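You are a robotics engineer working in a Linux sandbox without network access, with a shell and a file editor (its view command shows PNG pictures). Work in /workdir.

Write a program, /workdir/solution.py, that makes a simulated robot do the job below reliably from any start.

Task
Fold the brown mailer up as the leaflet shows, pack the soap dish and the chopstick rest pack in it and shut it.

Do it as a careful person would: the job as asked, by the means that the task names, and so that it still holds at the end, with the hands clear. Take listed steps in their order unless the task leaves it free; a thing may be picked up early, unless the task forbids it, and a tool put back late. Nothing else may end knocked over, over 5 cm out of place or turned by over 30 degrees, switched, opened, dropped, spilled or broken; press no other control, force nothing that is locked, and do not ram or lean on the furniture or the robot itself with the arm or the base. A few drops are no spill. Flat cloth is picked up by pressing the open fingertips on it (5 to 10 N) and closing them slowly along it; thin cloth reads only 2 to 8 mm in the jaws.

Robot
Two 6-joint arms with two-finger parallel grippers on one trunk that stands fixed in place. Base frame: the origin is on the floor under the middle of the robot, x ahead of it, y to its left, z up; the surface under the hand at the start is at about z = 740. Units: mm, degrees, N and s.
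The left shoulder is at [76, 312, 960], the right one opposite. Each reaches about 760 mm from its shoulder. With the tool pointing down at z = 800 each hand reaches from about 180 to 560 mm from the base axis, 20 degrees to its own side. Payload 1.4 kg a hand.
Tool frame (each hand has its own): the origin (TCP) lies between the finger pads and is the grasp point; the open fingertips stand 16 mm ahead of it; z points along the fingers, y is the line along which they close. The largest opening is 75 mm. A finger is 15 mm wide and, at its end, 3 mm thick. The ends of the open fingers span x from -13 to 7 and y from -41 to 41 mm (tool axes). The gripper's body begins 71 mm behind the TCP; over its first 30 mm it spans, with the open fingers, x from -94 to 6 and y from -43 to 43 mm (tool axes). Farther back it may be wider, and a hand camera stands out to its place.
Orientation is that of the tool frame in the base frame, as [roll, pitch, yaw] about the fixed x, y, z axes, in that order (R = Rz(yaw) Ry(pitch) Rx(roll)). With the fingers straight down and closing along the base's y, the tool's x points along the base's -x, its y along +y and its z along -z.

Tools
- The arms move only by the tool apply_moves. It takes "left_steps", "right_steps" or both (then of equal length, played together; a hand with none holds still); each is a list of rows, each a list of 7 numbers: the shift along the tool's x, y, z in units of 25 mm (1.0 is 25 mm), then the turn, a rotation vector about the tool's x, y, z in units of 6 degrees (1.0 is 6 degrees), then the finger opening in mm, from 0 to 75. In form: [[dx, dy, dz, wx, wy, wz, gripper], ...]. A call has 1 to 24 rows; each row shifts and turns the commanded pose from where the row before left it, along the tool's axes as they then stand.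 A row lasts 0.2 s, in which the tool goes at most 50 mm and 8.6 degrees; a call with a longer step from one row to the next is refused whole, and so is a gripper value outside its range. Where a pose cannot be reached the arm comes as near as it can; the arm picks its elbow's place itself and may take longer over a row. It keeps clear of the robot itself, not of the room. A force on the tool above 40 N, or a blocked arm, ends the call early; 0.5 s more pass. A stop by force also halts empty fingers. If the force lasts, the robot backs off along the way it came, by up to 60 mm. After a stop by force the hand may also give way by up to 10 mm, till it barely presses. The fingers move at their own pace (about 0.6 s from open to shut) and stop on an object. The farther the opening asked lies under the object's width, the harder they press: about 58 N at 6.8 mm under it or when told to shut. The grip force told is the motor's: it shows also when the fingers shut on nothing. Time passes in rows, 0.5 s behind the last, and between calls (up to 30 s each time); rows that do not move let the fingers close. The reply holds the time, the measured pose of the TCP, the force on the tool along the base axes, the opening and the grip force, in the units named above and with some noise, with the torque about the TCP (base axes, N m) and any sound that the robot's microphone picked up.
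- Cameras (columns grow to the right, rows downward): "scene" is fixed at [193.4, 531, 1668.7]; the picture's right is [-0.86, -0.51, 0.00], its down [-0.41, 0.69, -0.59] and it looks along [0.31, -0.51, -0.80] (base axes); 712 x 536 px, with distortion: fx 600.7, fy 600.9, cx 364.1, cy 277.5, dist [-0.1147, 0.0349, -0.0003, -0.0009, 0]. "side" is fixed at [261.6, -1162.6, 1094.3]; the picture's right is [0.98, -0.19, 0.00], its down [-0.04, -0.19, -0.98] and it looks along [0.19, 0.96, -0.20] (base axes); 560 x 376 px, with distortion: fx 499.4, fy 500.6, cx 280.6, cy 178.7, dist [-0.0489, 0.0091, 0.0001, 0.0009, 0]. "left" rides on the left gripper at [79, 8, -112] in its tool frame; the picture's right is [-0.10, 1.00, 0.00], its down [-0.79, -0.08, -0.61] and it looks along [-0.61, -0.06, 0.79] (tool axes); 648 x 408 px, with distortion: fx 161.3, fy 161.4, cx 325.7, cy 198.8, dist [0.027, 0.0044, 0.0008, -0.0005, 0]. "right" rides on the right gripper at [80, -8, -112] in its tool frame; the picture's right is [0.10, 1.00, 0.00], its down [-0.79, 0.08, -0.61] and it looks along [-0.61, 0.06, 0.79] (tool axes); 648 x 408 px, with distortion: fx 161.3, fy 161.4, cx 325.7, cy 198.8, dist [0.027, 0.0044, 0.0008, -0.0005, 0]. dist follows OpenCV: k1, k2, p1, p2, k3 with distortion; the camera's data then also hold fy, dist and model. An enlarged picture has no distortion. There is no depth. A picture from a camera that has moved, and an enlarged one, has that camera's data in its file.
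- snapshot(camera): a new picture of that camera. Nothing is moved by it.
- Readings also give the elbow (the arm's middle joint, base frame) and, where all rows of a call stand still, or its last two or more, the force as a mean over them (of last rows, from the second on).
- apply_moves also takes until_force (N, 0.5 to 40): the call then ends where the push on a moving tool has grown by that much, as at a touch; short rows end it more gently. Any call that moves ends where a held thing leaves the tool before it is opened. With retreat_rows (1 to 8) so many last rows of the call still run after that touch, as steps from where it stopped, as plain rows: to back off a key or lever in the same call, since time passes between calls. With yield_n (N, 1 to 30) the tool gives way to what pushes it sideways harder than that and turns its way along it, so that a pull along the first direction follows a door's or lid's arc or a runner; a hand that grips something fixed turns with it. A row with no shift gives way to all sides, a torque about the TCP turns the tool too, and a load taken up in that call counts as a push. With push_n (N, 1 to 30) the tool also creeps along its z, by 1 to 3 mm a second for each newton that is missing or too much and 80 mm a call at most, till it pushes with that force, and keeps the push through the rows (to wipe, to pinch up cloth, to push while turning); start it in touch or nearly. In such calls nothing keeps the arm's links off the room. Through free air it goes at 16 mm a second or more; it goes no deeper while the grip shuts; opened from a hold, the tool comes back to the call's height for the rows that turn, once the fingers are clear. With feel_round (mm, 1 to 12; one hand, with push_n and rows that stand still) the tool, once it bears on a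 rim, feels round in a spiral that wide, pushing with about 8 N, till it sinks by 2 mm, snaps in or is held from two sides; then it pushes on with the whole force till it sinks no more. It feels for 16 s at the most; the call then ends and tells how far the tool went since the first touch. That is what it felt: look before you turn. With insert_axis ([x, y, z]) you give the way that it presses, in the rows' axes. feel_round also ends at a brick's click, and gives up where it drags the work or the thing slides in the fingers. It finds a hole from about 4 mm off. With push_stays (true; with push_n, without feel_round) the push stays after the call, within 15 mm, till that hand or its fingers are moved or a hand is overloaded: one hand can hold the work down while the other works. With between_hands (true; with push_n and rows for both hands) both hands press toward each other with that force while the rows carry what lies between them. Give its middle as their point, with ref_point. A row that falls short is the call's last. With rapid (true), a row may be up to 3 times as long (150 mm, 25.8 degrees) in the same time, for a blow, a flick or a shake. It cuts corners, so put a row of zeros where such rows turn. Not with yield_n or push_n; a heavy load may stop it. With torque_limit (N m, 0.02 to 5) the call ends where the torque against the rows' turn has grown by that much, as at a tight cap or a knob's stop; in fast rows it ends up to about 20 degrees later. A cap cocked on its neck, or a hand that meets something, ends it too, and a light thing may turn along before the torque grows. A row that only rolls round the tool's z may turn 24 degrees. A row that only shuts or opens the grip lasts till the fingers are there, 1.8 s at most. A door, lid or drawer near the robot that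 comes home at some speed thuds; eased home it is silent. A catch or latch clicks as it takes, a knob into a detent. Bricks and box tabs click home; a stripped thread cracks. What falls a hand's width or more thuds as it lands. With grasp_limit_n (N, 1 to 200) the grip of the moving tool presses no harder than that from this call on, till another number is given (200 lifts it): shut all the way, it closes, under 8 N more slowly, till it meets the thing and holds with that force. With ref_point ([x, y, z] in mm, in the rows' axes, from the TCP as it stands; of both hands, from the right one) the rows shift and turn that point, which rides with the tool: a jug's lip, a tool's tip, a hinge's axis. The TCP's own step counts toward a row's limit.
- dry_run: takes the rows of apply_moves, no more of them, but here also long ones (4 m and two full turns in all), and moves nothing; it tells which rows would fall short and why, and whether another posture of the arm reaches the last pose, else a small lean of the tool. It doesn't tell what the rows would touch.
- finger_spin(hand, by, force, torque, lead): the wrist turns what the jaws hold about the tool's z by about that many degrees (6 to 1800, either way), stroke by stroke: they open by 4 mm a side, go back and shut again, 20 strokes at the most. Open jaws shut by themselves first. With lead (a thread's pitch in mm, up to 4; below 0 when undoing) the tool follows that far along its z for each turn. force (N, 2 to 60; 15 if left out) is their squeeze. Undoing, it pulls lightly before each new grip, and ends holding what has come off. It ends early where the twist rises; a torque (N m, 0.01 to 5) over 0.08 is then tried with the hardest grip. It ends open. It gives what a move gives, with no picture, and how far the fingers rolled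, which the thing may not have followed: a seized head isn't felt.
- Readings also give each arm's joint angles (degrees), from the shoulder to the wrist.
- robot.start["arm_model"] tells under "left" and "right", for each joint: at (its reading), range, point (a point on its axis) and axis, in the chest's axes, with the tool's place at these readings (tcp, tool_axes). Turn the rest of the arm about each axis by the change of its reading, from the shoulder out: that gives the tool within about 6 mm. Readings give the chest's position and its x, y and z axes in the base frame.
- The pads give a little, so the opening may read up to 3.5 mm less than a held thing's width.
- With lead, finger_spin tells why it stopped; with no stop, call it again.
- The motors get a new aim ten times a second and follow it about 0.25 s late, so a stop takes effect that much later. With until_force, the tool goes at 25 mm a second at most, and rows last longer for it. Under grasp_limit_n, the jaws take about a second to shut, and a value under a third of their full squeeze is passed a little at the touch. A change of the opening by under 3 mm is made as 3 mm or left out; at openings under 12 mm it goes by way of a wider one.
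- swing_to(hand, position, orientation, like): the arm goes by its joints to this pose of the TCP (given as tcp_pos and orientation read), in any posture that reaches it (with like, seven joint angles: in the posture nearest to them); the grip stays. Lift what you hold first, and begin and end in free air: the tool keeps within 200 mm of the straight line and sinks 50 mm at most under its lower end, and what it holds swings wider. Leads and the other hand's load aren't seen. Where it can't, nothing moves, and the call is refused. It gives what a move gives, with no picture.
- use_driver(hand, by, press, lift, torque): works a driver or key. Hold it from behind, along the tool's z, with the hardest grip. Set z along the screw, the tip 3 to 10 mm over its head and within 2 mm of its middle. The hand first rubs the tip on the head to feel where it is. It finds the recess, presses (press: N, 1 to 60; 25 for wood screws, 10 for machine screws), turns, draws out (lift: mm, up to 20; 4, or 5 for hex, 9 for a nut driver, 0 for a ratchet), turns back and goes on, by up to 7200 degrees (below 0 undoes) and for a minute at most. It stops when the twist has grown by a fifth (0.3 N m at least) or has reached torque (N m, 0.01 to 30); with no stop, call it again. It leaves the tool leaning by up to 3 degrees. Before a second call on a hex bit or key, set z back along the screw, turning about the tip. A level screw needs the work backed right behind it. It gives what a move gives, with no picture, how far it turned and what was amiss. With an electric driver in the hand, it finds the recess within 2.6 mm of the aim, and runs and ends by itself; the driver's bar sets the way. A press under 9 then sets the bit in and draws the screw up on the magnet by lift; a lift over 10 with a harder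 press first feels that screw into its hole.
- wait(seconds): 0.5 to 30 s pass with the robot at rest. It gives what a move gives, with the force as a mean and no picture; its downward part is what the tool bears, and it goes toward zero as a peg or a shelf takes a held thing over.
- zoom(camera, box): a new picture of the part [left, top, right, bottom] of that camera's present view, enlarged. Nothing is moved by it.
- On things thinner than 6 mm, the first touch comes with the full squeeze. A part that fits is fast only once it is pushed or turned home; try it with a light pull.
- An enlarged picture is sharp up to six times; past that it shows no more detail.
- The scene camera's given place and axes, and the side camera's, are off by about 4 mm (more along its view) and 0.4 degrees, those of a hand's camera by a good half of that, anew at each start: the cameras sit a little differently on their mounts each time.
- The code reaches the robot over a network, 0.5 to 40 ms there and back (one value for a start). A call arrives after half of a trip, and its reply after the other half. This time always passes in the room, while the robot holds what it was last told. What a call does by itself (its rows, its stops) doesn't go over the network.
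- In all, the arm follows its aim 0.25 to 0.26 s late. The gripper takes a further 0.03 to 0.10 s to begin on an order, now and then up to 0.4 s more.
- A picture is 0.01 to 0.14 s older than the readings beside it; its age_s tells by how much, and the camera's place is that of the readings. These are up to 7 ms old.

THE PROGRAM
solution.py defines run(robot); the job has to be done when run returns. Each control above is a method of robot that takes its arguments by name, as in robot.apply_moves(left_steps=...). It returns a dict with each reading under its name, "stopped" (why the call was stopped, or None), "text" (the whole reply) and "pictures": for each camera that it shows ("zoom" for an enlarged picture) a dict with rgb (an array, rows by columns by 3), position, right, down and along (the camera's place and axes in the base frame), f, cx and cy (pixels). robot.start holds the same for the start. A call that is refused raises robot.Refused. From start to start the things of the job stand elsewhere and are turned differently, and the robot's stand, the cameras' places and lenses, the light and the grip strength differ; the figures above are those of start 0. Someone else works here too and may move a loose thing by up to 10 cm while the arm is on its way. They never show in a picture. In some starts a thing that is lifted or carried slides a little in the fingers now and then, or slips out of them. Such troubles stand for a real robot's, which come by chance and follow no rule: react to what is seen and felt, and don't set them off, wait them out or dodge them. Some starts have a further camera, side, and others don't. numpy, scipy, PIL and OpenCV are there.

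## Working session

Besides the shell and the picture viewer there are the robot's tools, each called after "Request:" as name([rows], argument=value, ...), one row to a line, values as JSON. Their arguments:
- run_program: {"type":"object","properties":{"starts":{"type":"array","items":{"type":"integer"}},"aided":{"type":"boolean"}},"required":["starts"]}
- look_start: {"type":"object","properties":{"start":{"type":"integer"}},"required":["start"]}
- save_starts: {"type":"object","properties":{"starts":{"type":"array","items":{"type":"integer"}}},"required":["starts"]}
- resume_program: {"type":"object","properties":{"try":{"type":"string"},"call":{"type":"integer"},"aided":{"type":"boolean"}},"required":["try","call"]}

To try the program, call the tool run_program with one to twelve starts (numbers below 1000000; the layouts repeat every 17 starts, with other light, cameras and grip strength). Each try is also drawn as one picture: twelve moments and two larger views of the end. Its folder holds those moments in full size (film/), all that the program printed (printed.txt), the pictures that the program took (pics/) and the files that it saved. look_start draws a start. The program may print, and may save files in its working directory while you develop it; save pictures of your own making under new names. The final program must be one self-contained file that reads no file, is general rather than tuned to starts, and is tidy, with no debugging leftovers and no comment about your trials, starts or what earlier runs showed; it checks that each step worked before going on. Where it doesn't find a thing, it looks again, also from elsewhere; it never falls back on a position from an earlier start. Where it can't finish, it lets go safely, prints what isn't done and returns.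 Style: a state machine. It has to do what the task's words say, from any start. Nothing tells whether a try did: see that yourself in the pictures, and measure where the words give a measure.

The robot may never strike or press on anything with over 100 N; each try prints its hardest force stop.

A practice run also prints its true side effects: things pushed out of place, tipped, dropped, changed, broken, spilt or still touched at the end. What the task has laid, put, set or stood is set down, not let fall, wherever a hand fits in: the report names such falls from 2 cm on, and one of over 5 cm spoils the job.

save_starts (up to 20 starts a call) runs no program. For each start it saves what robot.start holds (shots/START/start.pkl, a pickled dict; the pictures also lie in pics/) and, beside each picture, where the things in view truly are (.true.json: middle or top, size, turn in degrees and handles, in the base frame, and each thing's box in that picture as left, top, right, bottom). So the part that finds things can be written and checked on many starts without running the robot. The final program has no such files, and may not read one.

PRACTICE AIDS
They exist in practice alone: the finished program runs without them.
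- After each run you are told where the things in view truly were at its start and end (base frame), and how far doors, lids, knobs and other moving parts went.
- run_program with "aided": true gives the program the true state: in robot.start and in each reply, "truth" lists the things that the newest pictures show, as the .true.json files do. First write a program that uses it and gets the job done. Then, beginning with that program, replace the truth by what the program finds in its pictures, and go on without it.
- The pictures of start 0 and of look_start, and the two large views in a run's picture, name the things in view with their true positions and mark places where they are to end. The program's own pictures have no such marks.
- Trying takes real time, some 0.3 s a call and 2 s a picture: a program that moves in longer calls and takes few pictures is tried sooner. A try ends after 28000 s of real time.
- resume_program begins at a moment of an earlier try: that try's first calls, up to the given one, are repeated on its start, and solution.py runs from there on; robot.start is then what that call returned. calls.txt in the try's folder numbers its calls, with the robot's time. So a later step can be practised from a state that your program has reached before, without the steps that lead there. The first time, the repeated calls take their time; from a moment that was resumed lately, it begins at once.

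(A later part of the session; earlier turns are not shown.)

```bash
cd /workdir && cat src/job.py; cat exp/dev.py exp/all.py mk.py
```

```text
class Job(Worker):
    """The states of the job. Each does a step, checks it and names the state that follows."""

    locked = ""

    def survey(self):
        """Find the blank and the table's margins, and calibrate the arms and cameras on the blank."""
        self.park(*self.arms)
        views = [self.rig.view(camera) for camera in ("scene", *HANDS)]
        blank = find_blank(views)
        for view in views:
            learn_card(view, blank)
        blank = fit_mailer(views, blank, FLAT, {}, (24, 18, 14, 10, 7, 5, 4, 3, 3))
        middle, sightings = apply(blank.pose @ CENTRE, np.zeros(3)), []
        for dx, dy, z, lean, roll, sway in ((0, 170, 110, 0, 0, 0), (-60, 110, 50, 25, -45, 10), (0, 140, 60, 15, 60, 0),
                                            (30, 150, 40, 20, 10, 40), (-40, 130, 60, 10, 100, 0), (0, 260, 100, 10, 20, 0)):
            centre = vec(np.clip(middle[0], 350, 440) + dx, np.clip(middle[1], -50, 50), TABLE + z)
            self.rig.move({arm: [Aim(frame(attitude(arm.side * 25, lean, arm.side * roll, arm.side * sway),
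                                           centre - arm.side * dy * Y), 0)] for arm in self.arms}, FULL)
            sightings += [(self.rig.view(arm.hand), arm.q) for arm in self.arms]
        sightings += [(self.rig.view(name, np.vstack(blank.hulls())), None) for name in self.rig.fixed]
        good = []
        for view, q in sightings:
            learn_card(view, blank)
            if fit_mailer([view], blank, [1e-3] * 6, {}, (24, 24, 18, 14, 10, 10, 7, 5, 4, 3, 3)).quality > 0.65:
                good.append((view, q))
        names = [view.name for view, _ in good]
        if min(names.count(hand) for hand in HANDS) < 4 or "scene" not in names:
            raise Trouble("the blank is not to be seen well")
        self.mailer = Mailer(self.rig.calibrate(good, blank.pose))
        self.edge, self.far = find_margins(self.rig.view("scene"), self.mailer)
        return "clear_table"

    def clear_table(self):
        """Put the items aside, out of the blank's way."""
        for name in ITEMS:
            place = self.locate(name)[:3, 3]
            if abs(place[1]) < 430 or place[0] > 480:
                spot = (max(self.edge + 80, 380), math.copysign(465, place[1]), TABLE)
                self.transfer(name, [frame(rot(Z, yaw), spot) for yaw in (0, 180, 30, -30, 150, -150, 60, -60, 120, -120, 90, -90)], 45)
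                return "clear_table"
        return "place_blank"

    def place_blank(self):
        """Drag the blank until it lies crosswise, with its lid to one side."""
        side = 1 if abs(self.mailer.yaw) > 90 else -1
        self.lid_arm, self.front_arm = (self.right, self.left)[::side]
        goal = frame(rot(Z, 90 + 90 * side), (np.clip(self.far - 285, 365, 400), 40 * side, TABLE))
        miss = inv(goal) @ self.mailer.pose
        if np.linalg.norm(miss[:2, 3]) < 18 and abs(yaw_of(miss)) < 6:
            return "lift_edges"
        self.slide(goal)
        return "place_blank"

    def lift_edges(self):
        """Bend the tuck flap and the front wall up far enough for a finger to get under them."""
        if self.mailer.angles["tuck"] < 22:
            self.park(self.front_arm)
            self.lever(self.lid_arm, "tuck", 54.2, 0, 50)
        elif self.mailer.angles["front"] < 11:
            self.park(self.lid_arm)
            self.lever(self.front_arm, "front", 60, -30 * np.sign(self.mailer.pose[0, 0]), 48)
        else:
            return "raise_walls"
        return "lift_edges"

    def raise_walls(self):
        """Press the front wall flat, hold the blank down by it and press the back wall flat too, so that both stay upright."""
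        def lift(crease, lean, way):
            def aim(angle, radius, moment):
                R = crease.hand(np.interp(angle, (90, 145), (-58, -35)), lean, way)
                return Aim(frame(R, crease.at(angle, radius, 3 * (angle > 60))), 0, moment / radius * crease.ray(angle + 90), pace=15)

            tuck = self.mailer.angles["tuck"]
            under = 176 + max(54 * cos(tuck) - (54 * sin(tuck) - 8.5) / 1.28, 10)
            first = aim(1.3, under + 25, 0)
            return [Aim(shifted(first.pose, 30 * Z), 0), first, aim(1.3, under, 0), aim(8, under - 8, 100),
                    *(aim(a, min(under - 14, 196), 250) for a in range(16, 61, 11)),
                    *(aim(a, r, 280) for a, r in ((66, 170), (70, 130), (75, 90), (82, 60))),
                    *(aim(a, 46, np.interp(a, (90, 135, 160), (250, 380, 1000))) for a in range(90, 171, 8))]

        def plan():
            return {back: self.pin(back, "back", 48, -along, -40),
                    front: self.scoop(front, "front", along, self.mailer.point("front", along, -117.5), 138, 420)}

        def lean_on(arm, angle, force, tilt):
            crease = creases[arm]
            return Aim(frame(rot(crease.axis, tilt) @ axes[arm], crease.at(angle, 46, 4) + 2.5 * crease.out), 0,
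                       -force * (Z + 0.18 * crease.out), pace=8)

        front, back, along = self.front_arm, self.lid_arm, -33 * np.sign(self.mailer.pose[0, 0])
        paths = self.approach(plan)
        creases = {front: Crease(self.mailer, "front", along), back: Crease(self.mailer, "back", -along)}
        lifting = self.easiest(back, lift, creases[back])
        axes = {front: paths[front][-6].pose[:3, :3], back: lifting[-1].pose[:3, :3]}
        self.rig.move({back: paths[back], front: paths[front][:2]})
        self.rig.settle(front)
        self.rig.move({front: paths[front][2:-5] + [lean_on(front, 140, 16, -20)]})
        self.rig.move({back: paths[back][1::-1]})
        self.rig.move({back: back.route(lifting[0].pose, 0, 60) + lifting[1:2]})
        self.rig.move({front: [lean_on(front, 155, 20, -20), lean_on(front, 170, 22, -20)]})
        self.rig.settle(back)
        self.rig.move({back: lifting[2:]})
        self.rig.robot.wait(seconds=10)
        self.rig.move({back: [lean_on(back, 160, 19, -20)]})
        self.rig.move({front: [lean_on(front, 160, 14, 10)] * 10})
        self.rig.move({front: [lean_on(front, 160, 14, -20)]})
        for arm in (back, front):
            away = frame(rot(creases[arm].axis, -20) @ axes[arm], creases[arm].at(30, 110))
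            self.rig.move({arm: [*(lean_on(arm, a, (a - 90) / 8, -20) for a in (150, 130, 110, 90)), Aim(away, pace=15)]})
        self.mailer = self.mailer.copy(front=90, back=90, lid=-25, **{name: -25 for name in CREASES if "ear" in name})
        self.look(front=10, back=10, lid=10, tuck=8, **{name: 12 for name in CREASES if "ear" in name})
        return "turn_box"

    def turn_box(self):
        """Turn the mailer's front to the robot, so that each hand has one side of it."""
        self.carry(frame(rot(Z, -90), (415, 0, TABLE)))
        return "lift_sides"

    def sides(self):
        """For each side of the mailer: its tag, the hand on that side and the other hand."""
        return ("R", self.right, self.left), ("L", self.left, self.right)

    def side_edge(self, tag):
        return self.mailer.point("inner" + tag, 223.3 if tag == "R" else -223.3, 0)

    def pin_beside(self, holder, tag):
        return self.pin(holder, "outer" + tag, 128, -4, 22, (20,))

    def lift_sides(self):
        """Lever the edge of each side wall off the table."""
        for tag, arm, other in self.sides():
            if self.side_edge(tag)[2] < TABLE + 9:
                self.park(other)
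                self.lever(arm, "inner" + tag, 65, -2, 42, (26,))
                return "lift_sides"
        return "fold_ears"

    def fold_ears(self):
        """Push each ear in well past square, so that it stays in."""
        def sweep(side, _, way):
            def aim(angle, load):
                R = side.hand(-50, np.interp(angle, (30, 110), (2, 10) if wall == "front" else (12, 30)), way)
                point = ear.at(max(angle, 0), 41, np.interp(angle, (0, 60), (14, 5))) + 53 * (ear.ray(min(angle, 0)) - ear.out)
                return Aim(frame(R, point), 0, load * (3 * ear.ray(angle + 90) - 1.5 * Z * (angle > 60)), pace=12)

            ear, rest = Crease(self.mailer, name, 80 if wall == "back" else -80), self.mailer.angles[name]
            first, last = aim(rest - 20, 0), aim(55, 0)
            return [Aim(shifted(first.pose, 45 * side.out + 25 * Z), 0), first, *(aim(a, 1) for a in np.linspace(rest + 10, 132, 10)),
                    *[aim(132, 1)] * 6, aim(105, 0.5), aim(80, 0), last, Aim(shifted(last.pose, 60 * side.out + 25 * Z))]

        for (tag, pusher, holder), wall in itertools.product(self.sides(), ("back", "front")):
            name = f"{wall}_ear{tag}"
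            if self.mailer.angles[name] < 52:
                self.hold_and_push(holder, pusher, lambda: (
                    self.pin_beside(holder, tag), self.easiest(pusher, sweep, Crease(self.mailer, "outer" + tag), (0,))))
                self.mailer = self.mailer.copy(**{name: 68})
                self.look(**{name: 20, wall: 4})
                return "fold_ears"
        return "raise_sides"

    def raise_sides(self):
        """Fold the next side wall up against the ears."""
        tag, pusher, holder = next(side for side in self.sides() if side[0] not in self.locked)
        if self.mailer.angles["outer" + tag] > 25:
            return "roll_side"
        self.hold_and_push(holder, pusher, lambda: (
            self.pin_beside(holder, tag), self.scoop(pusher, "outer" + tag, -4, self.side_edge(tag), 100, 400, (15,))))
        self.mailer = self.mailer.copy(**{"outer" + tag: 42})
        self.look(**{"outer" + tag: 15, "inner" + tag: 8, "front_ear" + tag: 6, "back_ear" + tag: 6})
        return "raise_sides"

    def roll_side(self):
        """Roll the inner wall over the ears with one finger, and squeeze the double wall until its tabs lock."""
        def roll(crease, lean, way):
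            def aim(outer, knee, load, behind=0.0):
                angle = outer + knee
                behind += np.interp(angle, (150, 190), (4.5, 1.5))
                point = crease.at(outer, 60) + 6.7 * crease.ray(outer + knee / 2) + np.interp(knee, (120, 180), (30, 36)) * crease.ray(angle) - behind * crease.ray(angle + 90)
                width = (2.5 - (point - crease.point) @ crease.out + np.interp(knee, (105, 140), (10, 0))) * np.interp(angle, (115, 150), (0, 1))
                force = load * np.interp(knee, (10, 40, 180), (1.5, 3, 6)) * crease.ray(angle + 90)
                R = crease.hand(np.interp(angle, (90, 180, 210), (-55, -10, 0)), lean, way)
                return Aim(pad_at(R, point, width, crease.out), width, -load * np.interp(knee, (120, 170), (3, 8)) * Z if knee > 50 else force, pace=9)

            outer, knee = self.mailer.angles["outer" + tag], self.mailer.angles["top" + tag] + self.mailer.angles["inner" + tag]
            first, shut = aim(outer, knee, 0, 20), aim(90, 180, 0).pose
            return [Aim(shifted(first.pose, 40 * crease.out), 0), first, *(aim(a, knee, 1) for a in np.linspace(outer, 92, 5)),
                    *(aim(np.interp(k, (60, 110), (92, 90)), k, 1) for k in np.linspace(knee, 180, 22)),
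                    *[Aim(shut, 0, -8 * Z)] * 10, *[Aim(shut, 26)] * 3, Aim(shifted(shut, -75 * shut[:3, 2]), pace=15)]

        tag, pusher, holder = next(side for side in self.sides() if side[0] not in self.locked)
        paths = self.approach(lambda: {holder: self.pin_beside(holder, tag),
                                       pusher: self.easiest(pusher, roll, Crease(self.mailer, "outer" + tag, -4), (22,))})
        self.rig.move({holder: paths[holder], pusher: paths[pusher][:2]})
        self.rig.settle(pusher)
        self.rig.move({pusher: paths[pusher][2:]})
        self.rig.move({holder: paths[holder][1::-1]})
        self.expect(6, **{part + tag: 90 for part in ("outer", "inner", "front_ear", "back_ear")})
        self.locked += tag
        return "raise_sides" if len(self.locked) < 2 else None


import pickle, os, traceback, builtins, base64, zlib
np.set_printoptions(suppress=True,precision=1,linewidth=200)
OUT=[]
def print(*a,**k): OUT.append(' '.join(map(str,a)))
class Counter:
    def __init__(s,robot,n=0): s._r=robot; s.n=n; s.start=robot.start; s.Refused=robot.Refused; s.truth={}; s.log=[]; s.t=0
    def __getattr__(s,name):
        f=getattr(s._r,name)
        def call(**kw):
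            s.n+=1
            r=f(**kw)
            s.t=r.get('time',s.t)
            if name=='apply_moves': s.truth={}
            for t in r.get('truth') or []: s.truth[t['name']]=t
            s.log.append((s.n,name,kw,{k:v for k,v in r.items() if k!='pictures'}))
            for line in r['text'].split('\n'):
                if name=='apply_moves' and not line.startswith(('left_','right_','chest','time','stops so','left joints','right joints')): print('   !',s.n,line[:150])
            return r
        return call
SHORT={'front wall':'front','back wall':'back','lid':'lid','tuck flap':'tuck'}
for a,b in (('right','R'),('left','L')):
    for c,d in (('front ear','front_ear'),('back ear','back_ear'),('outer wall','outer'),('wall top','top'),('inner wall','inner'),('lid wing','wing')): SHORT[a+' '+c]=d+b
def true_angles(robot): return {SHORT[k[13:]]:t['now'] for k,t in sorted(robot.truth.items()) if 'now' in t}
def nm(k): return k.replace('front_ear','fe').replace('back_ear','be')
LAST={}
def tr(robot):
    m=robot.truth.get('brown mailer');A=true_angles(robot)
    s=(f"box {m['centre'][0]:.0f},{m['centre'][1]:.0f},{m['yaw']:.0f}"+(f" tilt{m['tilt']} " if m['tilt'] else ' ') if m else '')+' '.join(f"{nm(k)}={a:.0f}" for k,a in A.items() if abs(a-LAST.get(k,0))>1.5)
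    LAST.update({k:a for k,a in A.items() if abs(a-LAST.get(k,0))>1.5});return s
def s1(rig,a,tag=''):
    print(f'[{rig.robot.n}] {tag}',f"{a.hand[0]} e{a.tip[:3,3]-a.aim.pose[:3,3]} F{a.force.round()} w{a.width:.0f}",tr(rig.robot))
def peek(job,tag='',arms=(),p=None,size=90,cams=None):
    if 'DRY' in globals(): return
    p=job.mailer.pose[:3,3]+40*Z if p is None else p
    for c in cams or list(job.rig.fixed)[-1:]: job.rig.view(c,p+size*np.vstack([np.eye(3),-np.eye(3)])) if c not in HANDS else job.rig.view(c)
    for a in arms: s1(job.rig,a,tag)
    if not arms: print(f'[{job.rig.robot.n}] {tag}',tr(job.rig.robot))
class Pk(pickle.Pickler):
    def persistent_id(s,o): return 'robot' if isinstance(o,Counter) else o.__name__ if isinstance(o,type) and globals().get(o.__name__) is o and o is not Rotation else None
def dump(o,path):
    with open(path,'wb') as f: Pk(f).dump(o)
def undump(data,robot=None):
    import io
    u=pickle.Unpickler(io.BytesIO(data));u.persistent_load=lambda k:robot if k=='robot' else globals()[k];return u.load()
def checkpoint(job,state=None):
    if 'DRY' in globals(): return
    for v in job.rig.fixed.values(): v.rgb=v.covered=None
    dump((job,state,LAST),f'cp{job.rig.robot.n}.pkl');print(f'== {state} cp{job.rig.robot.n} t{job.rig.robot.t:.0f}')
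def restore(robot):
    job,state,last=undump(zlib.decompress(base64.b64decode(STATE)),robot);LAST.update(last);robot.n=STATE_N;return job,state
_look,_track=Worker.look,track
def track(views,guess,unsure):
    for v in views: v.mask=np.packbits(v.covered)
    pre=[{k:(x.copy() if hasattr(x,'copy') else x) for k,x in v.__dict__.items() if k not in('rgb','covered')} for v in views]
    f=_track(views,guess,unsure);r=ROBOT[0];A=true_angles(r);m=r.truth.get('brown mailer')
    bad=[f'{nm(k)}:{f.angles[k]:.0f}/{a:.0f}' for k,a in A.items() if not k.startswith(('top','inner')) and abs(f.angles[k]-a)>4]
    bad+=[f'knee{t}:{x:.0f}/{y:.0f}' for t in 'RL' if 'top'+t in A and 'inner'+t in A for x,y in [(f.angles['top'+t]+f.angles['inner'+t],A['top'+t]+A['inner'+t])] if abs(x-y)>4]
    if m and (np.linalg.norm(f.pose[:2,3]-m['centre'][:2])>8 or abs(wrap(f.yaw-m['yaw']))>2): bad.append(f'pose{f.pose[:2,3]}{f.yaw:.0f}')
    TRACKS.append((r.n,pre,guess,unsure,f,A,m))
    t=tr(r) if A else f'{f.pose[:2,3].round()} {f.yaw:.0f} '+' '.join(f'{nm(k)}={f.angles[k]:.0f}' for k in unsure)
    if unsure or bad or f.quality<.6 or '=' in t: print(f'[{r.n}] q{f.quality:.2f}',t,'BAD '+' '.join(bad) if bad else '')
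    return f
ROBOT=[];TRACKS=[]
def play(job,state,until=None):
    last=None
    for _ in range(60):
        if state!=last: checkpoint(job,state)
        if state in (None,until): break
        last,state=state,getattr(job,state)()
def run(robot):
    robot=Counter(robot);ROBOT.append(robot);t=time.time()
    try: main(robot)
    except Exception as e: print('EXC',repr(e)[:150],[(f.name,f.lineno) for f in traceback.extract_tb(e.__traceback__)][2:])
    pickle.dump(robot.log,open('log.pkl','wb'));dump(TRACKS,'tracks.pkl')
    open('out.txt','w').write('\n'.join(OUT)+'\n'); builtins.print('real',round(time.time()-t),OUT[-1][:100])
_send=Rig.send
def send(s,rows,squeeze):
    n=min([TRACE[f.name] for f in traceback.extract_stack() if f.name in TRACE]+[99])
    if n==99 or any(f.name in('approach','settle','park') for f in traceback.extract_stack()): return _send(s,rows,squeeze)
    for i in range(0,max(map(len,rows.values())),n):
        _send(s,{h:r[i:i+n] for h,r in rows.items()},squeeze)
        for c in s.fixed: s.robot.zoom(camera=c,box=[100,60,500,360] if c=='side' else [150,100,560,420])
        t=tr(s.robot);a=s.arms[list(rows)[-1]]
        if '=' in t or 'tilt' in t: print(f' {s.robot.n}',f"e{(a.tip[:3,3]-s.trace_aims[a.hand][min(i+n,len(s.trace_aims[a.hand]))-1].pose[:3,3]).round()}F{a.force.round()}w{a.width:.0f}".replace('.',''),t.split(' ',2)[-1])
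_row=Arm.row;ROWAIMS={}
def row(s,aim): ROWAIMS.setdefault(s.hand,[]).append(aim);return _row(s,aim)
def send2(s,rows,squeeze):
    s.trace_aims=dict(ROWAIMS);ROWAIMS.clear();return send(s,rows,squeeze)
Arm.row=row;Rig.send=send2
def main(robot):
    job,state=restore(robot) if 'STATE' in globals() else (Job(robot),'survey')
    play(job,FROM or state,UNTIL)
import sys,base64,glob,zlib
s=''.join(open(f'src/{n}.py').read() for n in ('base','model','fit','rig','find','work','job'))+open('exp/dev.py').read()+open(f'exp/{sys.argv[1]}.py').read()
if len(sys.argv)>2:
    f=glob.glob(f'runs/{sys.argv[2]}*/cp{sys.argv[3]}.pkl')[0]
    s+=f"\nSTATE={base64.b64encode(zlib.compress(open(f,'rb').read()))!r}\nSTATE_N={sys.argv[-1]}\n"
import os;s+=f"FROM,UNTIL={os.environ.get('FROM')!r},{os.environ.get('UNTIL')!r}\n"
s+=f"TRACE={ {k.split(':')[0]:int(k.split(':')[1]) for k in os.environ.get('TRACE','').split(',') if k} }\n"
compile(s,'s','exec');open('solution.py','w').write(s)
```

```bash
cd /workdir && cat src/fit.py; ls runs | tail -12; cat dry.py | head -80; cat show.py pk.py lg.py p
```

```text
NAMES = list(PANELS)
RASTER_ORIGIN = vec(-240, -130)
FLAT = [15, 15, 0.01, 0.01, 0.01, 5]    # how far the pose of a mailer that lies on the table may be off


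def make_raster():
    """The flat blank at 2 px a millimetre; each pixel holds its panel's number plus one."""
    raster = np.zeros((860, 960), np.uint8)
    shapes = [(PANELS[name][3], i + 1) for i, name in enumerate(NAMES)] + [(slot, 0) for slot in SLOTS]
    for outline, value in shapes:
        cv2.fillPoly(raster, [np.round((np.array(outline) - RASTER_ORIGIN) * 2).astype(np.int32)], value)
    return raster


RASTER = make_raster()


def panel_at(uv):
    """Number of the panel at these places of the flat blank, or -1."""
    ij = np.round((np.nan_to_num(uv).clip(-999, 999) - RASTER_ORIGIN) * 2).astype(int)
    return RASTER[ij[..., 1].clip(0, RASTER.shape[0] - 1), ij[..., 0].clip(0, RASTER.shape[1] - 1)].astype(int) - 1


def make_rim():
    """Points along all outlines: panel, place, outward normal, and the panel beyond a crease (-1 at a cut)."""
    rows = []
    for i, name in enumerate(NAMES):
        for outline in [PANELS[name][3]] + (SLOTS if name == "floor" else []):
            corners = np.array(outline, float)
            for a, b in zip(corners, np.roll(corners, -1, 0)):
                count = int(np.linalg.norm(b - a) / 4 + 0.3)
                for s in (np.arange(count) + 0.5) / max(count, 1):
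                    p, n = a + s * (b - a), unit([b[1] - a[1], a[0] - b[0]])
                    if panel_at(p + 1.2 * n) == i:
                        n = -n
                    rows.append([i, *p, *n, panel_at(p + 1.2 * n)])
    rows = np.array(rows)
    return rows[:, 0].astype(int), rows[:, 1:3], rows[:, 3:5], rows[:, 5].astype(int)


RIM_PANEL, RIM_AT, RIM_OUT, RIM_BEYOND = make_rim()


def carried_by(crease):
    """Which panels move when this crease is folded."""
    def moves(name):
        return name is not None and (name == crease or moves(PANELS[name][0]))
    return np.array([moves(name) for name in NAMES])


CARRIED = {name: carried_by(name) for name in NAMES}


def hidden(points, own, frames, eye):
    """Which of the points lie behind another panel, seen from the eye."""
    out = np.zeros(len(points), bool)
    for i, T in enumerate(frames):
        back = inv(T)
        p, e = apply(back, points) - Z * CARD / 2, apply(back, eye) - Z * CARD / 2
        across = (p[:, 2] * e[2] < 0) & (own != i) & (np.abs(p[:, 2]) > 0.5)
        s = p[across, 2:] / (p[across, 2:] - e[2])
        out[across] |= panel_at((p[across] + s * (e - p[across]))[:, :2]) == i
    return out


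def hand_hulls(grip):
    """Convex parts of a gripper in its tool frame."""
    def slab(x0, x1, y0, y1, z):
        return [(x, y, z) for x in (x0, x1) for y in (y0, y1)]

    parts = []
    for s in (1, -1):
        y = s * grip / 2
        levels = [slab(-6, 5, y, y + 3 * s, 16), slab(-13, 7, y, y + 7 * s, 0),
                  slab(-46, 7, y, y + 21 * s, -42), slab(-94, 7, y, y + 27 * s, -62), slab(-94, 7, y, y + 27 * s, -72)]
        parts += [a + b for a, b in zip(levels, levels[1:])]
    parts.append(slab(-94, 7, -45, 45, -70) + slab(-94, 7, -45, 45, -96))
    ring = [(-44 + 33 * math.cos(a), 33 * math.sin(a)) for a in np.radians(np.arange(0, 360, 45))]
    parts.append([(x, y, z) for x, y in ring for z in (-96, -215)])
    return [np.array(part, float) for part in parts]


def chroma(rgb):
    log = np.log(rgb.astype(np.float32) + 6)
    return np.stack([log[..., 0] - log[..., 1], log[..., 1] - log[..., 2]], -1)


def sample(image, px):
    px = np.asarray(px, np.float32)
    return cv2.remap(image, px[..., 0], px[..., 1], cv2.INTER_LINEAR, borderMode=cv2.BORDER_REPLICATE)


def cover(view, hulls, margin):
    """Mark what these convex bodies hide in the view."""
    mask = np.zeros(view.rgb.shape[:2], np.uint8)
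    for hull in hulls:
        local = apply(inv(view.pose), hull)
        near, far = local[local[:, 2] < 12], local[local[:, 2] >= 12]
        cuts = [a + (b - a) * (12 - a[2]) / (b[2] - a[2]) for a in near for b in far]
        if len(far):
            local = np.vstack([far] + cuts)
            n = local[:, :2] / local[:, 2:]
            scale = np.maximum(1, np.linalg.norm(n, axis=1, keepdims=True) / np.linalg.norm(view.c / view.f))
            px = view.distort(n / scale) * scale * view.f + view.c
            cv2.fillConvexPoly(mask, cv2.convexHull(np.round(px).astype(np.int32)), 1)
    view.covered |= cv2.dilate(mask, np.ones((2 * margin + 1,) * 2, np.uint8)) > 0


def in_sight(view, points, border=4):
    """Pixels of the points, and which of them lie in the picture and clear of the robot."""
    local = apply(inv(view.pose), points)
    px = view.pixels(local)
    ok = (local[:, 2] > 15) & np.all((px > border) & (px < view.size - 1 - border), 1)
    ok &= np.all(np.abs(local[:, :2] * view.f / np.maximum(local[:, 2:], 1) + view.c - px) < 200, 1)
    ij = px[ok].round().astype(int)
    ok[ok] = ~view.covered[ij[:, 1], ij[:, 0]]
    return px, ok


class Mailer:
    """Where the mailer lies and how far each crease is folded."""

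    def __init__(self, pose, angles=None):
        self.pose = pose.copy()
        self.angles = {name: 0.0 for name in CREASES}
        self.angles.update(angles or {})

    def copy(self, **angles):
        """The mailer with other angles; a wall's top strip bends along with its inner wall."""
        tops = {"top" + name[-1]: angle for name, angle in angles.items() if name.startswith("inner")}
        return Mailer(self.pose, {**self.angles, **tops, **angles})

    def frames(self):
        frames = panel_frames(self.angles)
        return np.array([self.pose @ frames[name] for name in NAMES])

    def point(self, name, u, v):
        """Where a point of a panel's outer face now lies."""
        return apply(self.frames()[NAMES.index(name)], (u, v, 0))

    def hulls(self):
        return [apply(T, [(u, v, z) for u, v in PANELS[name][3] for z in (0, CARD)])
                for name, T in zip(NAMES, self.frames())]

    @property
    def yaw(self):
        return yaw_of(self.pose)


def facing_points(frames, panels, uv, eye):
    """Points on the faces that the panels turn to the eye, and how squarely the eye sees them."""
    T = frames[panels]
    side = np.einsum("ni,ni->n", T[:, :3, 2], eye - T[:, :3, 3]) - CARD / 2
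    local = np.column_stack([uv, np.where(side > 0, CARD, 0.0)])
    points = np.einsum("nij,nj->ni", T[:, :3, :3], local) + T[:, :3, 3]
    return points, np.abs(side) / np.linalg.norm(points - eye, axis=1)


GRID = np.stack(np.meshgrid(np.arange(-222.0, 225, 6), np.arange(-114.0, 283, 6)), -1).reshape(-1, 2)
GRID = GRID[np.all([panel_at(GRID + d) >= 0 for d in ((0, 0), (3, 0), (-3, 0), (0, 3), (0, -3))], 0)]
GRID_PANEL = panel_at(GRID)


def learn_card(view, mailer):
    """Take the card's colour from where the mailer should be, and rate each pixel by it."""
    smooth = cv2.GaussianBlur(view.rgb.astype(np.float32), (0, 0), 0.7)
    tint, light = chroma(smooth), smooth.mean(2)
    px, ok = in_sight(view, facing_points(mailer.frames(), GRID_PANEL, GRID, view.pose[:3, 3])[0])
    ij = px[ok].round().astype(int)
    tints, lights = tint[ij[:, 1], ij[:, 0]], light[ij[:, 1], ij[:, 0]]
    brown = (tints[:, 0] > 0.04) & (tints[:, 1] > 0.17) & (lights > 35)
    centre, level = vec(0.22, 0.36), 130.0
    if brown.sum() > 20:
        centre, level = np.median(tints[brown], 0), np.percentile(lights[brown], 75)
    d = tint - centre
    d = np.where(d > 0, d / 2, d)
    view.card = (np.exp(-(np.sum(d * d, -1) / 0.13 ** 2) ** 2) * np.clip(light / level * 8 - 1.2, 0, 1)).astype(np.float32)
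    view.tone = (np.sqrt(smooth / level)).astype(np.float32)


def rim_in_view(view, frames, panels):
    """The panels' outline points that the view should show: numbers, places, pixels, normals and weights."""
    eye = view.pose[:3, 3]
    points, square = facing_points(frames, RIM_PANEL, RIM_AT, eye)
    px, ok = in_sight(view, points)
    folded = np.einsum("ni,ni->n", frames[RIM_PANEL, :3, 2], frames[RIM_BEYOND, :3, 2]) < 0.7
    outside = np.einsum("ni,ni->n", frames[RIM_PANEL, :3, 2], eye - points) < 0
    ok &= panels[RIM_PANEL] & (square > 0.06) & ((RIM_BEYOND < 0) | (folded & outside))
    ok[ok] = ~hidden(points[ok], RIM_PANEL[ok], frames, eye)
    index = np.flatnonzero(ok)
    points, px, R, out = points[ok], px[ok], frames[RIM_PANEL[ok], :3, :2], RIM_OUT[ok]
    along = view.project(points + np.einsum("nij,nj->ni", R, out[:, ::-1] * (1, -1))) - px
    outward = view.project(points + np.einsum("nij,nj->ni", R, out)) - px
    length = np.linalg.norm(along, axis=1) + 1e-9
    normal = along[:, ::-1] * (1, -1) / length[:, None]
    normal *= np.sign(np.sum(normal * outward, 1))[:, None]
    return index, points, px, normal, np.minimum(1.0, length)


def edge_strength(view, px, normal, reach):
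    """How much each place along the normals looks like the end of a card face."""
    steps = np.arange(-reach - 3, reach + 3.01, 0.5)
    line = px[:, None] + steps[None, :, None] * normal[:, None]
    along = normal[:, None, ::-1] * (1, -1)
    tone = sum(sample(view.tone, line + s * along) for s in (-1.2, 0, 1.2)) / 3
    card = sample(view.card, line)
    free = sample((~view.covered).astype(np.float32), line)
    jump = np.linalg.norm(tone[:, 8:-4] - tone[:, 4:-8], axis=2)
    return steps[6:-6], jump, np.maximum(card[:, :-12], card[:, 2:-10]) * free[:, 12:] * free[:, :-12]


def match_edges(view, px, normal, reach):
    """Distance along each normal to the likeliest edge, and the trust in it."""
    steps, jump, inside = edge_strength(view, px, normal, reach)
    peak = (jump >= np.roll(jump, 1, 1)) & (jump > np.roll(jump, -1, 1))
    peak[:, [0, -1]] = False
    score = peak * inside * np.clip((jump - 0.025) / 0.08, 0, 1)
    best = np.argmax(score * np.exp(-0.5 * (steps / (0.7 * reach)) ** 2), 1).clip(1, len(steps) - 2)
    rows = np.arange(len(px))
    a, b, c = jump[rows, best - 1], jump[rows, best], jump[rows, best + 1]
    shift = np.clip(0.5 * (a - c) / np.minimum(a - 2 * b + c, -1e-6), -1, 1)
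    return steps[best] + 0.5 * shift, score[rows, best]


def twist(centre, x):
    """A small motion: a shift, and a turn in degrees about the centre."""
    R = from_rotvec(x[3:])
    return frame(R, centre - R @ centre + x[:3])


def fit_mailer(views, guess, slack, loose, reaches=(14, 14, 10, 10, 7, 5, 4, 3, 3), panels=CARRIED["floor"]):
    """Fit the mailer's pose, its loose creases and the cameras' poses to the edges in the views.

    slack holds how far the pose may be off (mm and degrees), loose the same for each crease, and
    view.doubt the covariance of each camera's pose. Returns the mailer; the views are corrected in place.
    """
    creases = list(loose)
    first = 6 + len(creases)
    n = first + 6 * len(views)
    prior = np.zeros((n, n))
    prior[:first, :first] = np.diag(1 / np.r_[slack, [loose[c] for c in creases]] ** 2)
    for k, view in enumerate(views):
        prior[first + 6 * k:first + 6 * k + 6, first + 6 * k:first + 6 * k + 6] = np.linalg.inv(view.doubt)
    x = np.zeros(n)
    for k, view in enumerate(views):
        x[first + 6 * k:first + 6 * k + 6] = view.offset
    mailer = guess.copy()
    for reach in reaches:
        frames = mailer.frames()
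        H, g = prior.copy(), -prior @ x
        found, sought = np.zeros(len(NAMES)), np.zeros(len(NAMES))
        for k, view in enumerate(views):
            index, points, px, normal, share = rim_in_view(view, frames, panels)
            if len(index) == 0:
                continue
            gap, trust = match_edges(view, px, normal, reach)
            slope = np.stack([np.sum((view.project(points + 0.1 * d) - px) * normal, 1) * 10 for d in (X, Y, Z)], 1)
            J = np.zeros((len(index), n))
            J[:, :3], J[:, 3:6] = slope, np.radians(np.cross(points - mailer.pose[:3, 3], slope))
            for j, name in enumerate(creases):
                T = frames[NAMES.index(name)]
                arm = points - apply(T, vec(*PANELS[name][1], CARD / 2))
                swing = np.radians(np.cross(T[:3, :3] @ PANELS[name][2], arm))
                J[:, 6 + j] = np.sum(swing * slope, 1) * CARRIED[name][RIM_PANEL[index]]
            c = first + 6 * k
            J[:, c:c + 3], J[:, c + 3:c + 6] = -slope, -np.radians(np.cross(points - view.pivot, slope))
            noise = 0.7 + 0.3 * reach
            weight = share * trust / (1 + (gap / (0.25 * reach)) ** 2) / noise ** 2
            weight *= np.where(RIM_BEYOND[index] < 0, 1.0, 0.3)
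            H += J.T @ (J * weight[:, None])
            g += J.T @ (weight * gap)
            good = share * (trust > 0.3) * (np.abs(gap) < 1.5)
            found += np.bincount(RIM_PANEL[index], good, len(NAMES))
            sought += np.bincount(RIM_PANEL[index], share, len(NAMES))
        x += np.linalg.solve(H, g)
        mailer = Mailer(twist(guess.pose[:3, 3], x[:6]) @ guess.pose, guess.angles)
        for j, name in enumerate(creases):
            mailer.angles[name] += x[6 + j]
        for k, view in enumerate(views):
            view.offset = x[first + 6 * k:first + 6 * k + 6].copy()
            view.pose = twist(view.pivot, view.offset) @ view.given
    mailer.spread = dict(zip(creases, np.sqrt(np.diag(np.linalg.inv(H)))[6:first]))
    mailer.found, mailer.sought = dict(zip(NAMES, found)), dict(zip(NAMES, sought))
    mailer.quality = found.sum() / max(sought.sum(), 1.0)
    return mailer


def edge_support(view, mailer, panels):
    """How well the edges in the view bear out the outlines of these panels."""
    index, _, px, normal, share = rim_in_view(view, mailer.frames(), panels)
    if len(index) == 0:
        return 0.0
    gap, trust = match_edges(view, px, normal, 5)
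    return float(np.sum(share * (trust * np.exp(-0.5 * (gap / 2.5) ** 2) - 0.3)))


def track(views, guess, unsure):
    """Fit the mailer near a guess; unsure tells for some creases by how many degrees the guess may be off."""
    def known(pending):
        return ~np.any([CARRIED[name] for name in pending] + [~CARRIED["floor"]], 0)

    pending = [name for name in CREASES if name in unsure]
    for view in views:
        learn_card(view, guess)
    mailer = fit_mailer(views, guess, FLAT, {}, (24, 18, 14, 10, 7, 5, 3), known(pending))
    while pending:
        name = pending.pop(0)
        panels = CARRIED[name] & known(pending)
        changes = np.arange(-2.5 * unsure[name], 2.51 * unsure[name], 1.5 if name.startswith(("inner", "back")) else 2.5)
        options = [mailer.copy(**{name: guess.angles[name] + change}) for change in changes]
        scores = [sum(edge_support(view, option, panels) for view in views) for option in options]
        mailer = options[int(np.argmax(scores - (changes / unsure[name]) ** 2))]
    loose = {name: 4.0 if name in unsure else 1.5 for name in CREASES if not name.startswith("top")}
    return fit_mailer(views, mailer, [5, 5, 0.3, 0.2, 0.2, 2], loose, (7, 5, 4, 3, 3))
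031_start12
032_start12
033_start12
034_start12
035_start12
036_start12
037_start0
037_start15
037_start3
037_start7
038_start12
039_start12
"""kinematic dry run of solution.py: joint room, slab, table, panel and arm-arm clearance"""
import sys,traceback,geo,builtins,numpy as np,os
G={'__name__':'dry','DRY':True};exec(open('solution.py').read(),G)
Arm,Rig,Worker,Job=G['Arm'],G['Rig'],G['Worker'],G['Job'];P=builtins.print
def where(): return '<'.join(f'{f.name}:{f.lineno}' for f in traceback.extract_stack()[::-1] if f.filename=='<string>' and f.name not in('move','send','<listcomp>','<dictcomp>','run','play','main'))[:70]
row0=Arm.row
def row(s,aim):
    r=row0(s,aim);qc,room=s.kin.solve(s.command);s.__dict__.setdefault('trace',[]).append((qc,room,aim.grip,s.q_aim));s.last=s.trace[-1];return r
Arm.row=row
ROWS=[0];JOB=[];PANEL=os.environ.get('PANEL','lid tuck wingL wingR').split()
def send(s,rows,squeeze):
    n=max(map(len,rows.values()));ROWS[0]+=n+2.5;s.robot.n+=1;w=[(99,)]*5
    f=sys._getframe()
    while f and not isinstance(f.f_locals.get('self',f.f_locals.get('job')),Worker): f=f.f_back
    m=f.f_locals.get('self',f.f_locals.get('job')).mailer
    for i in sorted({*range(0,n,3),n-1}):
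        C={}
        for a in s.arms.values():
            q,room,g,qa=a.trace[i] if a.hand in rows else getattr(a,'last',(a.q,99,a.width,a.q))
            C[a]=geo.arm_parts(a.kin,q,g,a.side)
            if a.hand in rows:
                w[0]=min(w[0],(round(room),a.hand,str(q.round())));w[1]=min(w[1],geo.nearest(C[a],geo.SLAB)+(a.hand,))
                R={k:h for k,h in geo.arm_parts(a.kin,qa+a.error(qa),g,a.side).items() if k not in('h0','h4','h1','h5')}
                w[3]=min(w[3],min((round(h[:,2].min()-740),k,a.hand) for k,h in R.items()))
                if m and m.angles['back']>20: w[4]=min(w[4],geo.nearest(R,{k:h for k,h in zip(G['NAMES'],m.hulls()) if k in PANEL})+(a.hand,))
        w[2]=min(w[2],geo.nearest(*C.values()))
    bad=[f'{k}{x}' for k,x,l in zip(('room','slab','arms','table','panel'),w,(5,30,35,8,10)) if x[0]<l]
    if bad: P(*bad,where())
    for a in s.arms.values():
        a.trace=[];a.q=a.q_aim.copy();a.reading=a.kin.chain(a.q)[0];a.width=a.aim.grip
Rig.send=send
def move(self,paths,squeeze=None):
    paths={arm:arm.spread(aims) for arm,aims in paths.items()};n=max(map(len,paths.values()))
    self.send({arm.hand:[arm.row(p[min(i,len(p)-1)]) for i in range(n)] for arm,p in paths.items()},squeeze)
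Rig.move=move;Rig.settle=lambda *a:0
Worker.look=lambda s,**k:0
def survey(s):
    x,y,yaw=eval(os.environ.get('AT','390,40,180'));s.mailer=G['Mailer'](G['frame'](G['rot'](G['Z'],yaw),(x,y,740)));s.edge,s.far=240,700
    s.lid_arm,s.front_arm=(s.right,s.left)[::1 if abs(yaw)>90 else -1];return 'lift_edges'
Job.survey=survey
class Fake(geo.FakeRobot):
    Refused=ValueError
    def __getattr__(s,n): return lambda **k:{'text':''}
try: G['main'](G['Counter'](Fake(12)))
except Exception as e: P('EXC',repr(e),[(f.name,f.lineno) for f in traceback.extract_tb(e.__traceback__)][1:])
P('dry done',round(ROWS[0]*.2),'s')
#!/usr/bin/env python3
import sys,glob,os,re
from tools import sheet,cv2
# usage: show.py run|last pattern [from] [to] [cols] [scale]
a=sys.argv[1:]
d=sorted(glob.glob('runs/*'))[-1] if a[0]=='last' else glob.glob(f'runs/{a[0]}*')[0]
lo,hi=(int(a[2]),int(a[3])) if len(a)>3 else (1,9999)
fs=[f for f in sorted(glob.glob(d+'/pics/*.png')) if re.search(a[1],os.path.basename(f)) and lo<=int(os.path.basename(f).split('_')[0])<=hi]
print([os.path.basename(f)[:-4] for f in fs])
sheet([cv2.imread(f)[...,::-1] for f in fs],int(a[4]) if len(a)>4 else 3,scale=float(a[5]) if len(a)>5 else 1,labels=[os.path.basename(f)[:-4] for f in fs])
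#!/usr/bin/env python3
import glob,cv2,sys
from tools import sheet
# pk.py n [skip] : last n peek pairs (zoom, hand)
n=int(sys.argv[1]);k=int(sys.argv[2]) if len(sys.argv)>2 else 0
fs=sorted(glob.glob(sorted(glob.glob('runs/*'))[-1]+'/pics/*.png'),key=lambda f:int(f.split('/')[-1].split('_')[0]));fs=fs[:len(fs)-k][-2*n:]
ims=[cv2.imread(f)[...,::-1] for f in fs];S=(280,210)
ims=[cv2.resize(i,S,interpolation=cv2.INTER_AREA) if 'zoom' in f else cv2.resize(i[130:280,235:435],S,interpolation=cv2.INTER_CUBIC) for i,f in zip(ims,fs)]
sheet(ims[::2]+ims[1::2],n)
#!/usr/bin/env python3
import sys,glob,pickle,numpy as np
from scipy.spatial.transform import Rotation as Ro
np.set_printoptions(suppress=True,precision=0)
d=sorted(glob.glob('runs/*'))[-1] if sys.argv[1]=='last' else glob.glob(f'runs/{sys.argv[1]}*')[0]
for n,name,kw,r in pickle.load(open(d+'/log.pkl','rb')):
    if name=='apply_moves' and int(sys.argv[2])<=n<=int(sys.argv[3]):
        print(n,*[f"{h[0]}{len(kw.get(h+'_steps',[]))} {np.array(r[h+'_tcp_pos'])+Ro.from_euler('xyz',r[h+'_orientation'],degrees=True).apply([0,0,16])-(0,0,740)} F{np.array(r[h+'_ft_force'])} w{r[h+'_grip_width']:.0f} g{r[h+'_grasp_force']:.0f}".replace('.','') for h in('left','right')])
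#!/bin/bash
d=$(ls -d runs/${1}* | tail -1); echo $d; sed 's/ *$//' $d/out.txt | sed 's/  */ /g; s/\[ /[/g; s/array//g' | cut -c1-${2:-330}
```

```bash
cd /workdir && ./p 039 | tail -75; ls runs/039*/ runs/039*/pics | tail -40
```

```text
runs/039_start12
== lift_sides cp216 t0
 240 e[-3 -1 -3]F[-2 -1 22]w70 innerR=13 topR=13
 243 e[-3 -3 -6]F[0 -0 17]w59 innerR=10 topR=0
[262] q0.94 box 416,-1,-92
== fold_ears cp262 t281
 282 e[-11 3 -5]F[2 0 -1]w0 beR=0
 285 e[-9 6 -4]F[2 -1 -1]w0 beR=31
 288 e[-9 7 -4]F[3 -2 -2]w0 beR=68
 291 e[-10 6 -6]F[1 -0 2]w0 beR=94
 294 e[-0 4 -2]F[-1 -1 1]w0 back=83 beR=124
 297 e[0 4 -1]F[-1 -1 0]w0 back=81 beR=133
 300 e[-4 3 -3]F[-1 1 -2]w0 beR=116
 303 e[1 3 0]F[-4 1 2]w0 beR=76
 306 e[-0 3 1]F[1 1 -1]w0 beR=71
[319] q0.92 box 417,-1,-92
 339 e[10 2 3]F[-2 2 -1]w0 front=92 feR=18
 342 e[1 2 2]F[-3 -0 1]w0 front=94 feR=32
 345 e[-0 4 -3]F[0 -0 2]w0 front=92 feR=73
 348 e[-10 3 -6]F[2 -1 0]w0 front=83 feR=146
 354 e[-1 4 -1]F[-0 0 -1]w0 feR=113
 357 e[1 2 -1]F[1 0 0]w0 feR=80
[373] q0.89 box 417,-1,-92
== raise_sides cp373 t333
 389 e[-2 3 1]F[0 1 -3]w22 innerR=17 outerR=9 topR=5
 392 e[-3 4 0]F[2 -2 -2]w22 innerR=19 outerR=25 topR=6
 395 e[-3 4 -0]F[2 -3 -0]w22 back=80 beR=75 outerR=43
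 398 e[-3 5 2]F[0 -1 -3]w22 beR=82 feR=83 outerR=62
 401 e[-1 7 4]F[1 -1 -2]w22 beR=87 feR=88 outerR=80
 404 e[0 7 4]F[-0 -1 0]w22 beR=90 feR=90 innerR=21 outerR=90
 407 e[-6 3 -3]F[-2 -0 -0]w22 beR=83 feR=84 innerR=15 outerR=65 topR=3
 410 e[-1 2 -0]F[2 -0 -1]w22 beR=75 feR=80 innerR=12 outerR=43 topR=1
[423] q0.90 box 417,-2,-92 BAD kneeR:9/14
== roll_side cp423 t360
== roll_side cp423 t360
[428] q0.91 box 417,-2,-92 BAD kneeR:9/14
 443 e[-1 4 1]F[2 -0 -1]w0 beR=80 outerR=54
 446 e[-4 3 0]F[-1 -1 -2]w0 beR=85 feR=86 outerR=73
 449 e[1 4 2]F[-0 -1 -2]w0 beR=90 feR=90 innerR=16 outerR=90 topR=4
 452 e[0 5 3]F[-1 -3 4]w18 innerR=31 topR=15
 455 e[2 6 3]F[-4 -0 2]w45 innerR=38 topR=30
 458 e[1 7 -1]F[-3 -3 3]w48 innerR=48 outerR=87 topR=61
 461 e[-1 -1 -6]F[0 1 2]w28 innerR=87 topR=66
 464 e[-3 -1 -7]F[-2 0 9]w8 back=82 innerR=114 outerR=90
 473 e[-4 2 -8]F[0 0 -1]w26 innerR=107 topR=59
 476 e[0 2 0]F[2 1 -1]w27 beR=80 feR=80 innerR=65 outerR=51 topR=36
[486] q0.71 box 418,-2,-92 BAD beR:90/80 outerR:103/51 kneeR:185/101
502_zoom.json
502_zoom.png
503_zoom.json
503_zoom.png
505_zoom.json
505_zoom.png
506_zoom.json
506_zoom.png
508_zoom.json
508_zoom.png
509_zoom.json
509_zoom.png
511_zoom.json
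511_zoom.png
512_zoom.json
512_zoom.png
514_zoom.json
514_zoom.png
515_zoom.json
515_zoom.png
517_zoom.json
517_zoom.png
518_zoom.json
518_zoom.png
520_zoom.json
520_zoom.png
521_zoom.json
521_zoom.png
524_zoom.json
524_zoom.png
525_zoom.json
525_zoom.png
526_zoom.json
526_zoom.png
527_zoom.json
527_zoom.png
528_left.json
528_left.png
529_right.json
529_right.png
```

```bash
cd /workdir && ./show.py 039 zoom 455 475 5 0.5; cat exp/x1.py; cat geo.py | head -60
```

```text
['456_zoom', '457_zoom', '459_zoom', '460_zoom', '461_zoom', '462_zoom', '466_zoom', '467_zoom', '471_zoom', '472_zoom', '474_zoom', '475_zoom']
def trial(self,pusher,holder,paths,tag):
    c=Crease(self.mailer,"outer"+tag);mv=self.rig.move
    pk=lambda t:peek(self,t,[pusher],c.point+50*Z,60,['scene',pusher.hand])
    P=paths[pusher];mv({pusher:P[2:29]});pk('in')
    sq=Aim(P[29].pose,0,-10*Z);mv({pusher:[sq]*15});pk('sq')
    mv({holder:paths[holder][1::-1]})
    mv({pusher:[Aim(about(c.point,c.axis,a)@sq.pose,0,-10*Z) for a in (8,-8)*3+(0,0)]});pk('rock')
    def on(m,f):
        a,b=(apply(m.frames()[NAMES.index(w+'_earL')],(-137,s*106.5,1.4)) for w,s in(('front',-1),('back',1)))
        d=b-a;R=attitude(atan2(d[1],d[0])-90,15);R=from_rotvec(np.degrees(np.cross(R[:,1],unit(d))))@R
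        return Aim(frame(R,(a+b)/2),np.linalg.norm(d)-3,-f*Z,pace=4)
    a=on(self.mailer,0);mv({holder:holder.route(shifted(a.pose,15*Z),a.grip,100)});self.rig.settle(holder)
    mv({holder:[a,on(self.mailer,8)]});s1(self.rig,holder);pk('touch')
    A=self.mailer.angles
    mv({holder:[on(self.mailer.copy(front=A['front']+s*(93-A['front']),back=A['back']+s*(93-A['back'])),8) for s in np.linspace(0,1,8)]});s1(self.rig,holder);pk('pull')
    mv({pusher:[sq]*8});pk('end');raise Trouble('end')
Job.trial=trial
def main(robot):
    job,state=restore(robot) if 'STATE' in globals() else (Job(robot),'survey')
    play(job,FROM or state,UNTIL)
from tools import *
from scipy.spatial import ConvexHull
def cyl(a,b,r,n=10):
    a,b=np.array(a,float),np.array(b,float);d=unit(b-a);e=unit(np.cross(d,X if abs(d[0])<.8 else Y));f=np.cross(d,e)
    return np.array([p+r*(e*math.cos(t)+f*math.sin(t)) for p in (a,b) for t in np.arange(n)*2*math.pi/n])
def arm_parts(kin,q,grip,side):
    T,P,A=kin.chain(q);out={}
    for k,h in enumerate(hand_hulls(grip)): out[f'h{k}']=apply(T,h)
    Rc=rot(Y,-38);c=vec(80,-8*side,-112)
    out['cam']=apply(T,np.array([(x,y,z) for x in(-10,10) for y in(-10,10) for z in(-21,0)])@Rc.T+c)
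    out['stalk']=apply(T,cyl((-20,0,-124),c+Rc@vec(0,0,-13),6,4))
    out['motor']=cyl(P[4]+A[4]*8,P[4]-A[4]*48,33)
    j=P[4]+A[4]*((P[5]-P[4])@A[4])
    out['link']=cyl(P[3],P[3]+(j-P[3])*.6,33)
    out['j4']=cyl(P[3]-35*A[3],P[3]+35*A[3],30)
    d=unit(P[3]-P[2]);n=np.cross(d,A[2])
    out['fore']=cyl(P[2]+60*d+45*n,P[3],30)
    out['upper']=cyl(P[1],P[2],36)
    return out
def draw_parts(im,view,parts,s=1,col=(0,255,255)):
    for h in parts.values():
        px=(view.project(h)+.5)*s-.5
        cv2.polylines(im,[cv2.convexHull((px*16).astype(np.int32))],True,col,1,cv2.LINE_AA,4)

import base64
def gap(a,b):
    ca,cb=a.mean(0),b.mean(0);far=np.linalg.norm(ca-cb)-np.linalg.norm(a-ca,axis=1).max()-np.linalg.norm(b-cb,axis=1).max()
    if far>80: return far
    D=(a[:,None]-b[None]).reshape(-1,3)
    w=optimize.nnls(np.vstack([D.T,np.full(len(D),100.)]),vec(0,0,0,100),maxiter=5000)[0]
    return float(np.linalg.norm(D.T@w/w.sum()))
def nearest(A,B):
    d=min((gap(a,b),i,j) for i,a in A.items() for j,b in B.items());return (round(d[0],1),d[1],d[2])
SLAB={'slab':np.array([(x,y,z) for x in(-60,160) for y in(-430,430) for z in(785,845)],float)}
def load(run,n):
    import __main__
    def rich(o):
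        if isinstance(o,tuple) and len(o)==3 and isinstance(o[0],str) and o[0]=='@':
            x=object.__new__(globals()[o[1]]); x.__dict__.update(rich(o[2])); return x
        if isinstance(o,dict): return {k:rich(v) for k,v in o.items()}
        if isinstance(o,list): return [rich(v) for v in o]
        return o
    return rich(pickle.load(open(glob.glob(f'/workdir/runs/{run}*/cp{n}.pkl')[0],'rb')))
def posed(arm,aim,cmd=False):
    p=aim.pose[:3,3];b=math.degrees(math.atan2(p[1]+300*arm.side,p[0]-60))
    q,room=arm.kin.solve(aim.pose@inv(TIP))
    if cmd:
        _,P,A=arm.kin.chain(q);q=q+GIVE*np.einsum("ni,ni->n",np.cross(p-P,aim.force),A)/1000
        room=min(room,float(np.min(np.minimum(q-arm.kin.range[:,0],arm.kin.range[:,1]-q))))
    return arm_parts(arm.kin,q,aim.grip or 0,arm.side),q,room
def panels(m):
    return {n:apply(T,[(u,v,z) for u,v in PANELS[n][3] for z in(0,CARD)]) for n,T in zip(NAMES,m.frames())}
def check(aims,m=None,tag=''):
    C={a:posed(a,x,True) for a,x in aims.items()};Rl={a:posed(a,x)[0] for a,x in aims.items()};s=tag
    for a,(p,q,room) in C.items():
        low=min((h[:,2].min()-TABLE,k) for k,h in Rl[a].items() if k not in('h0','h4'))
        s+=f' | {a.hand[0]} room {room:.0f} slab {nearest(p,SLAB)[0]:.0f} low {low[0]:.0f}{low[1]}'
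        if m:
            for k,h in panels(m).items():
                d=nearest(Rl[a],{k:h})
```

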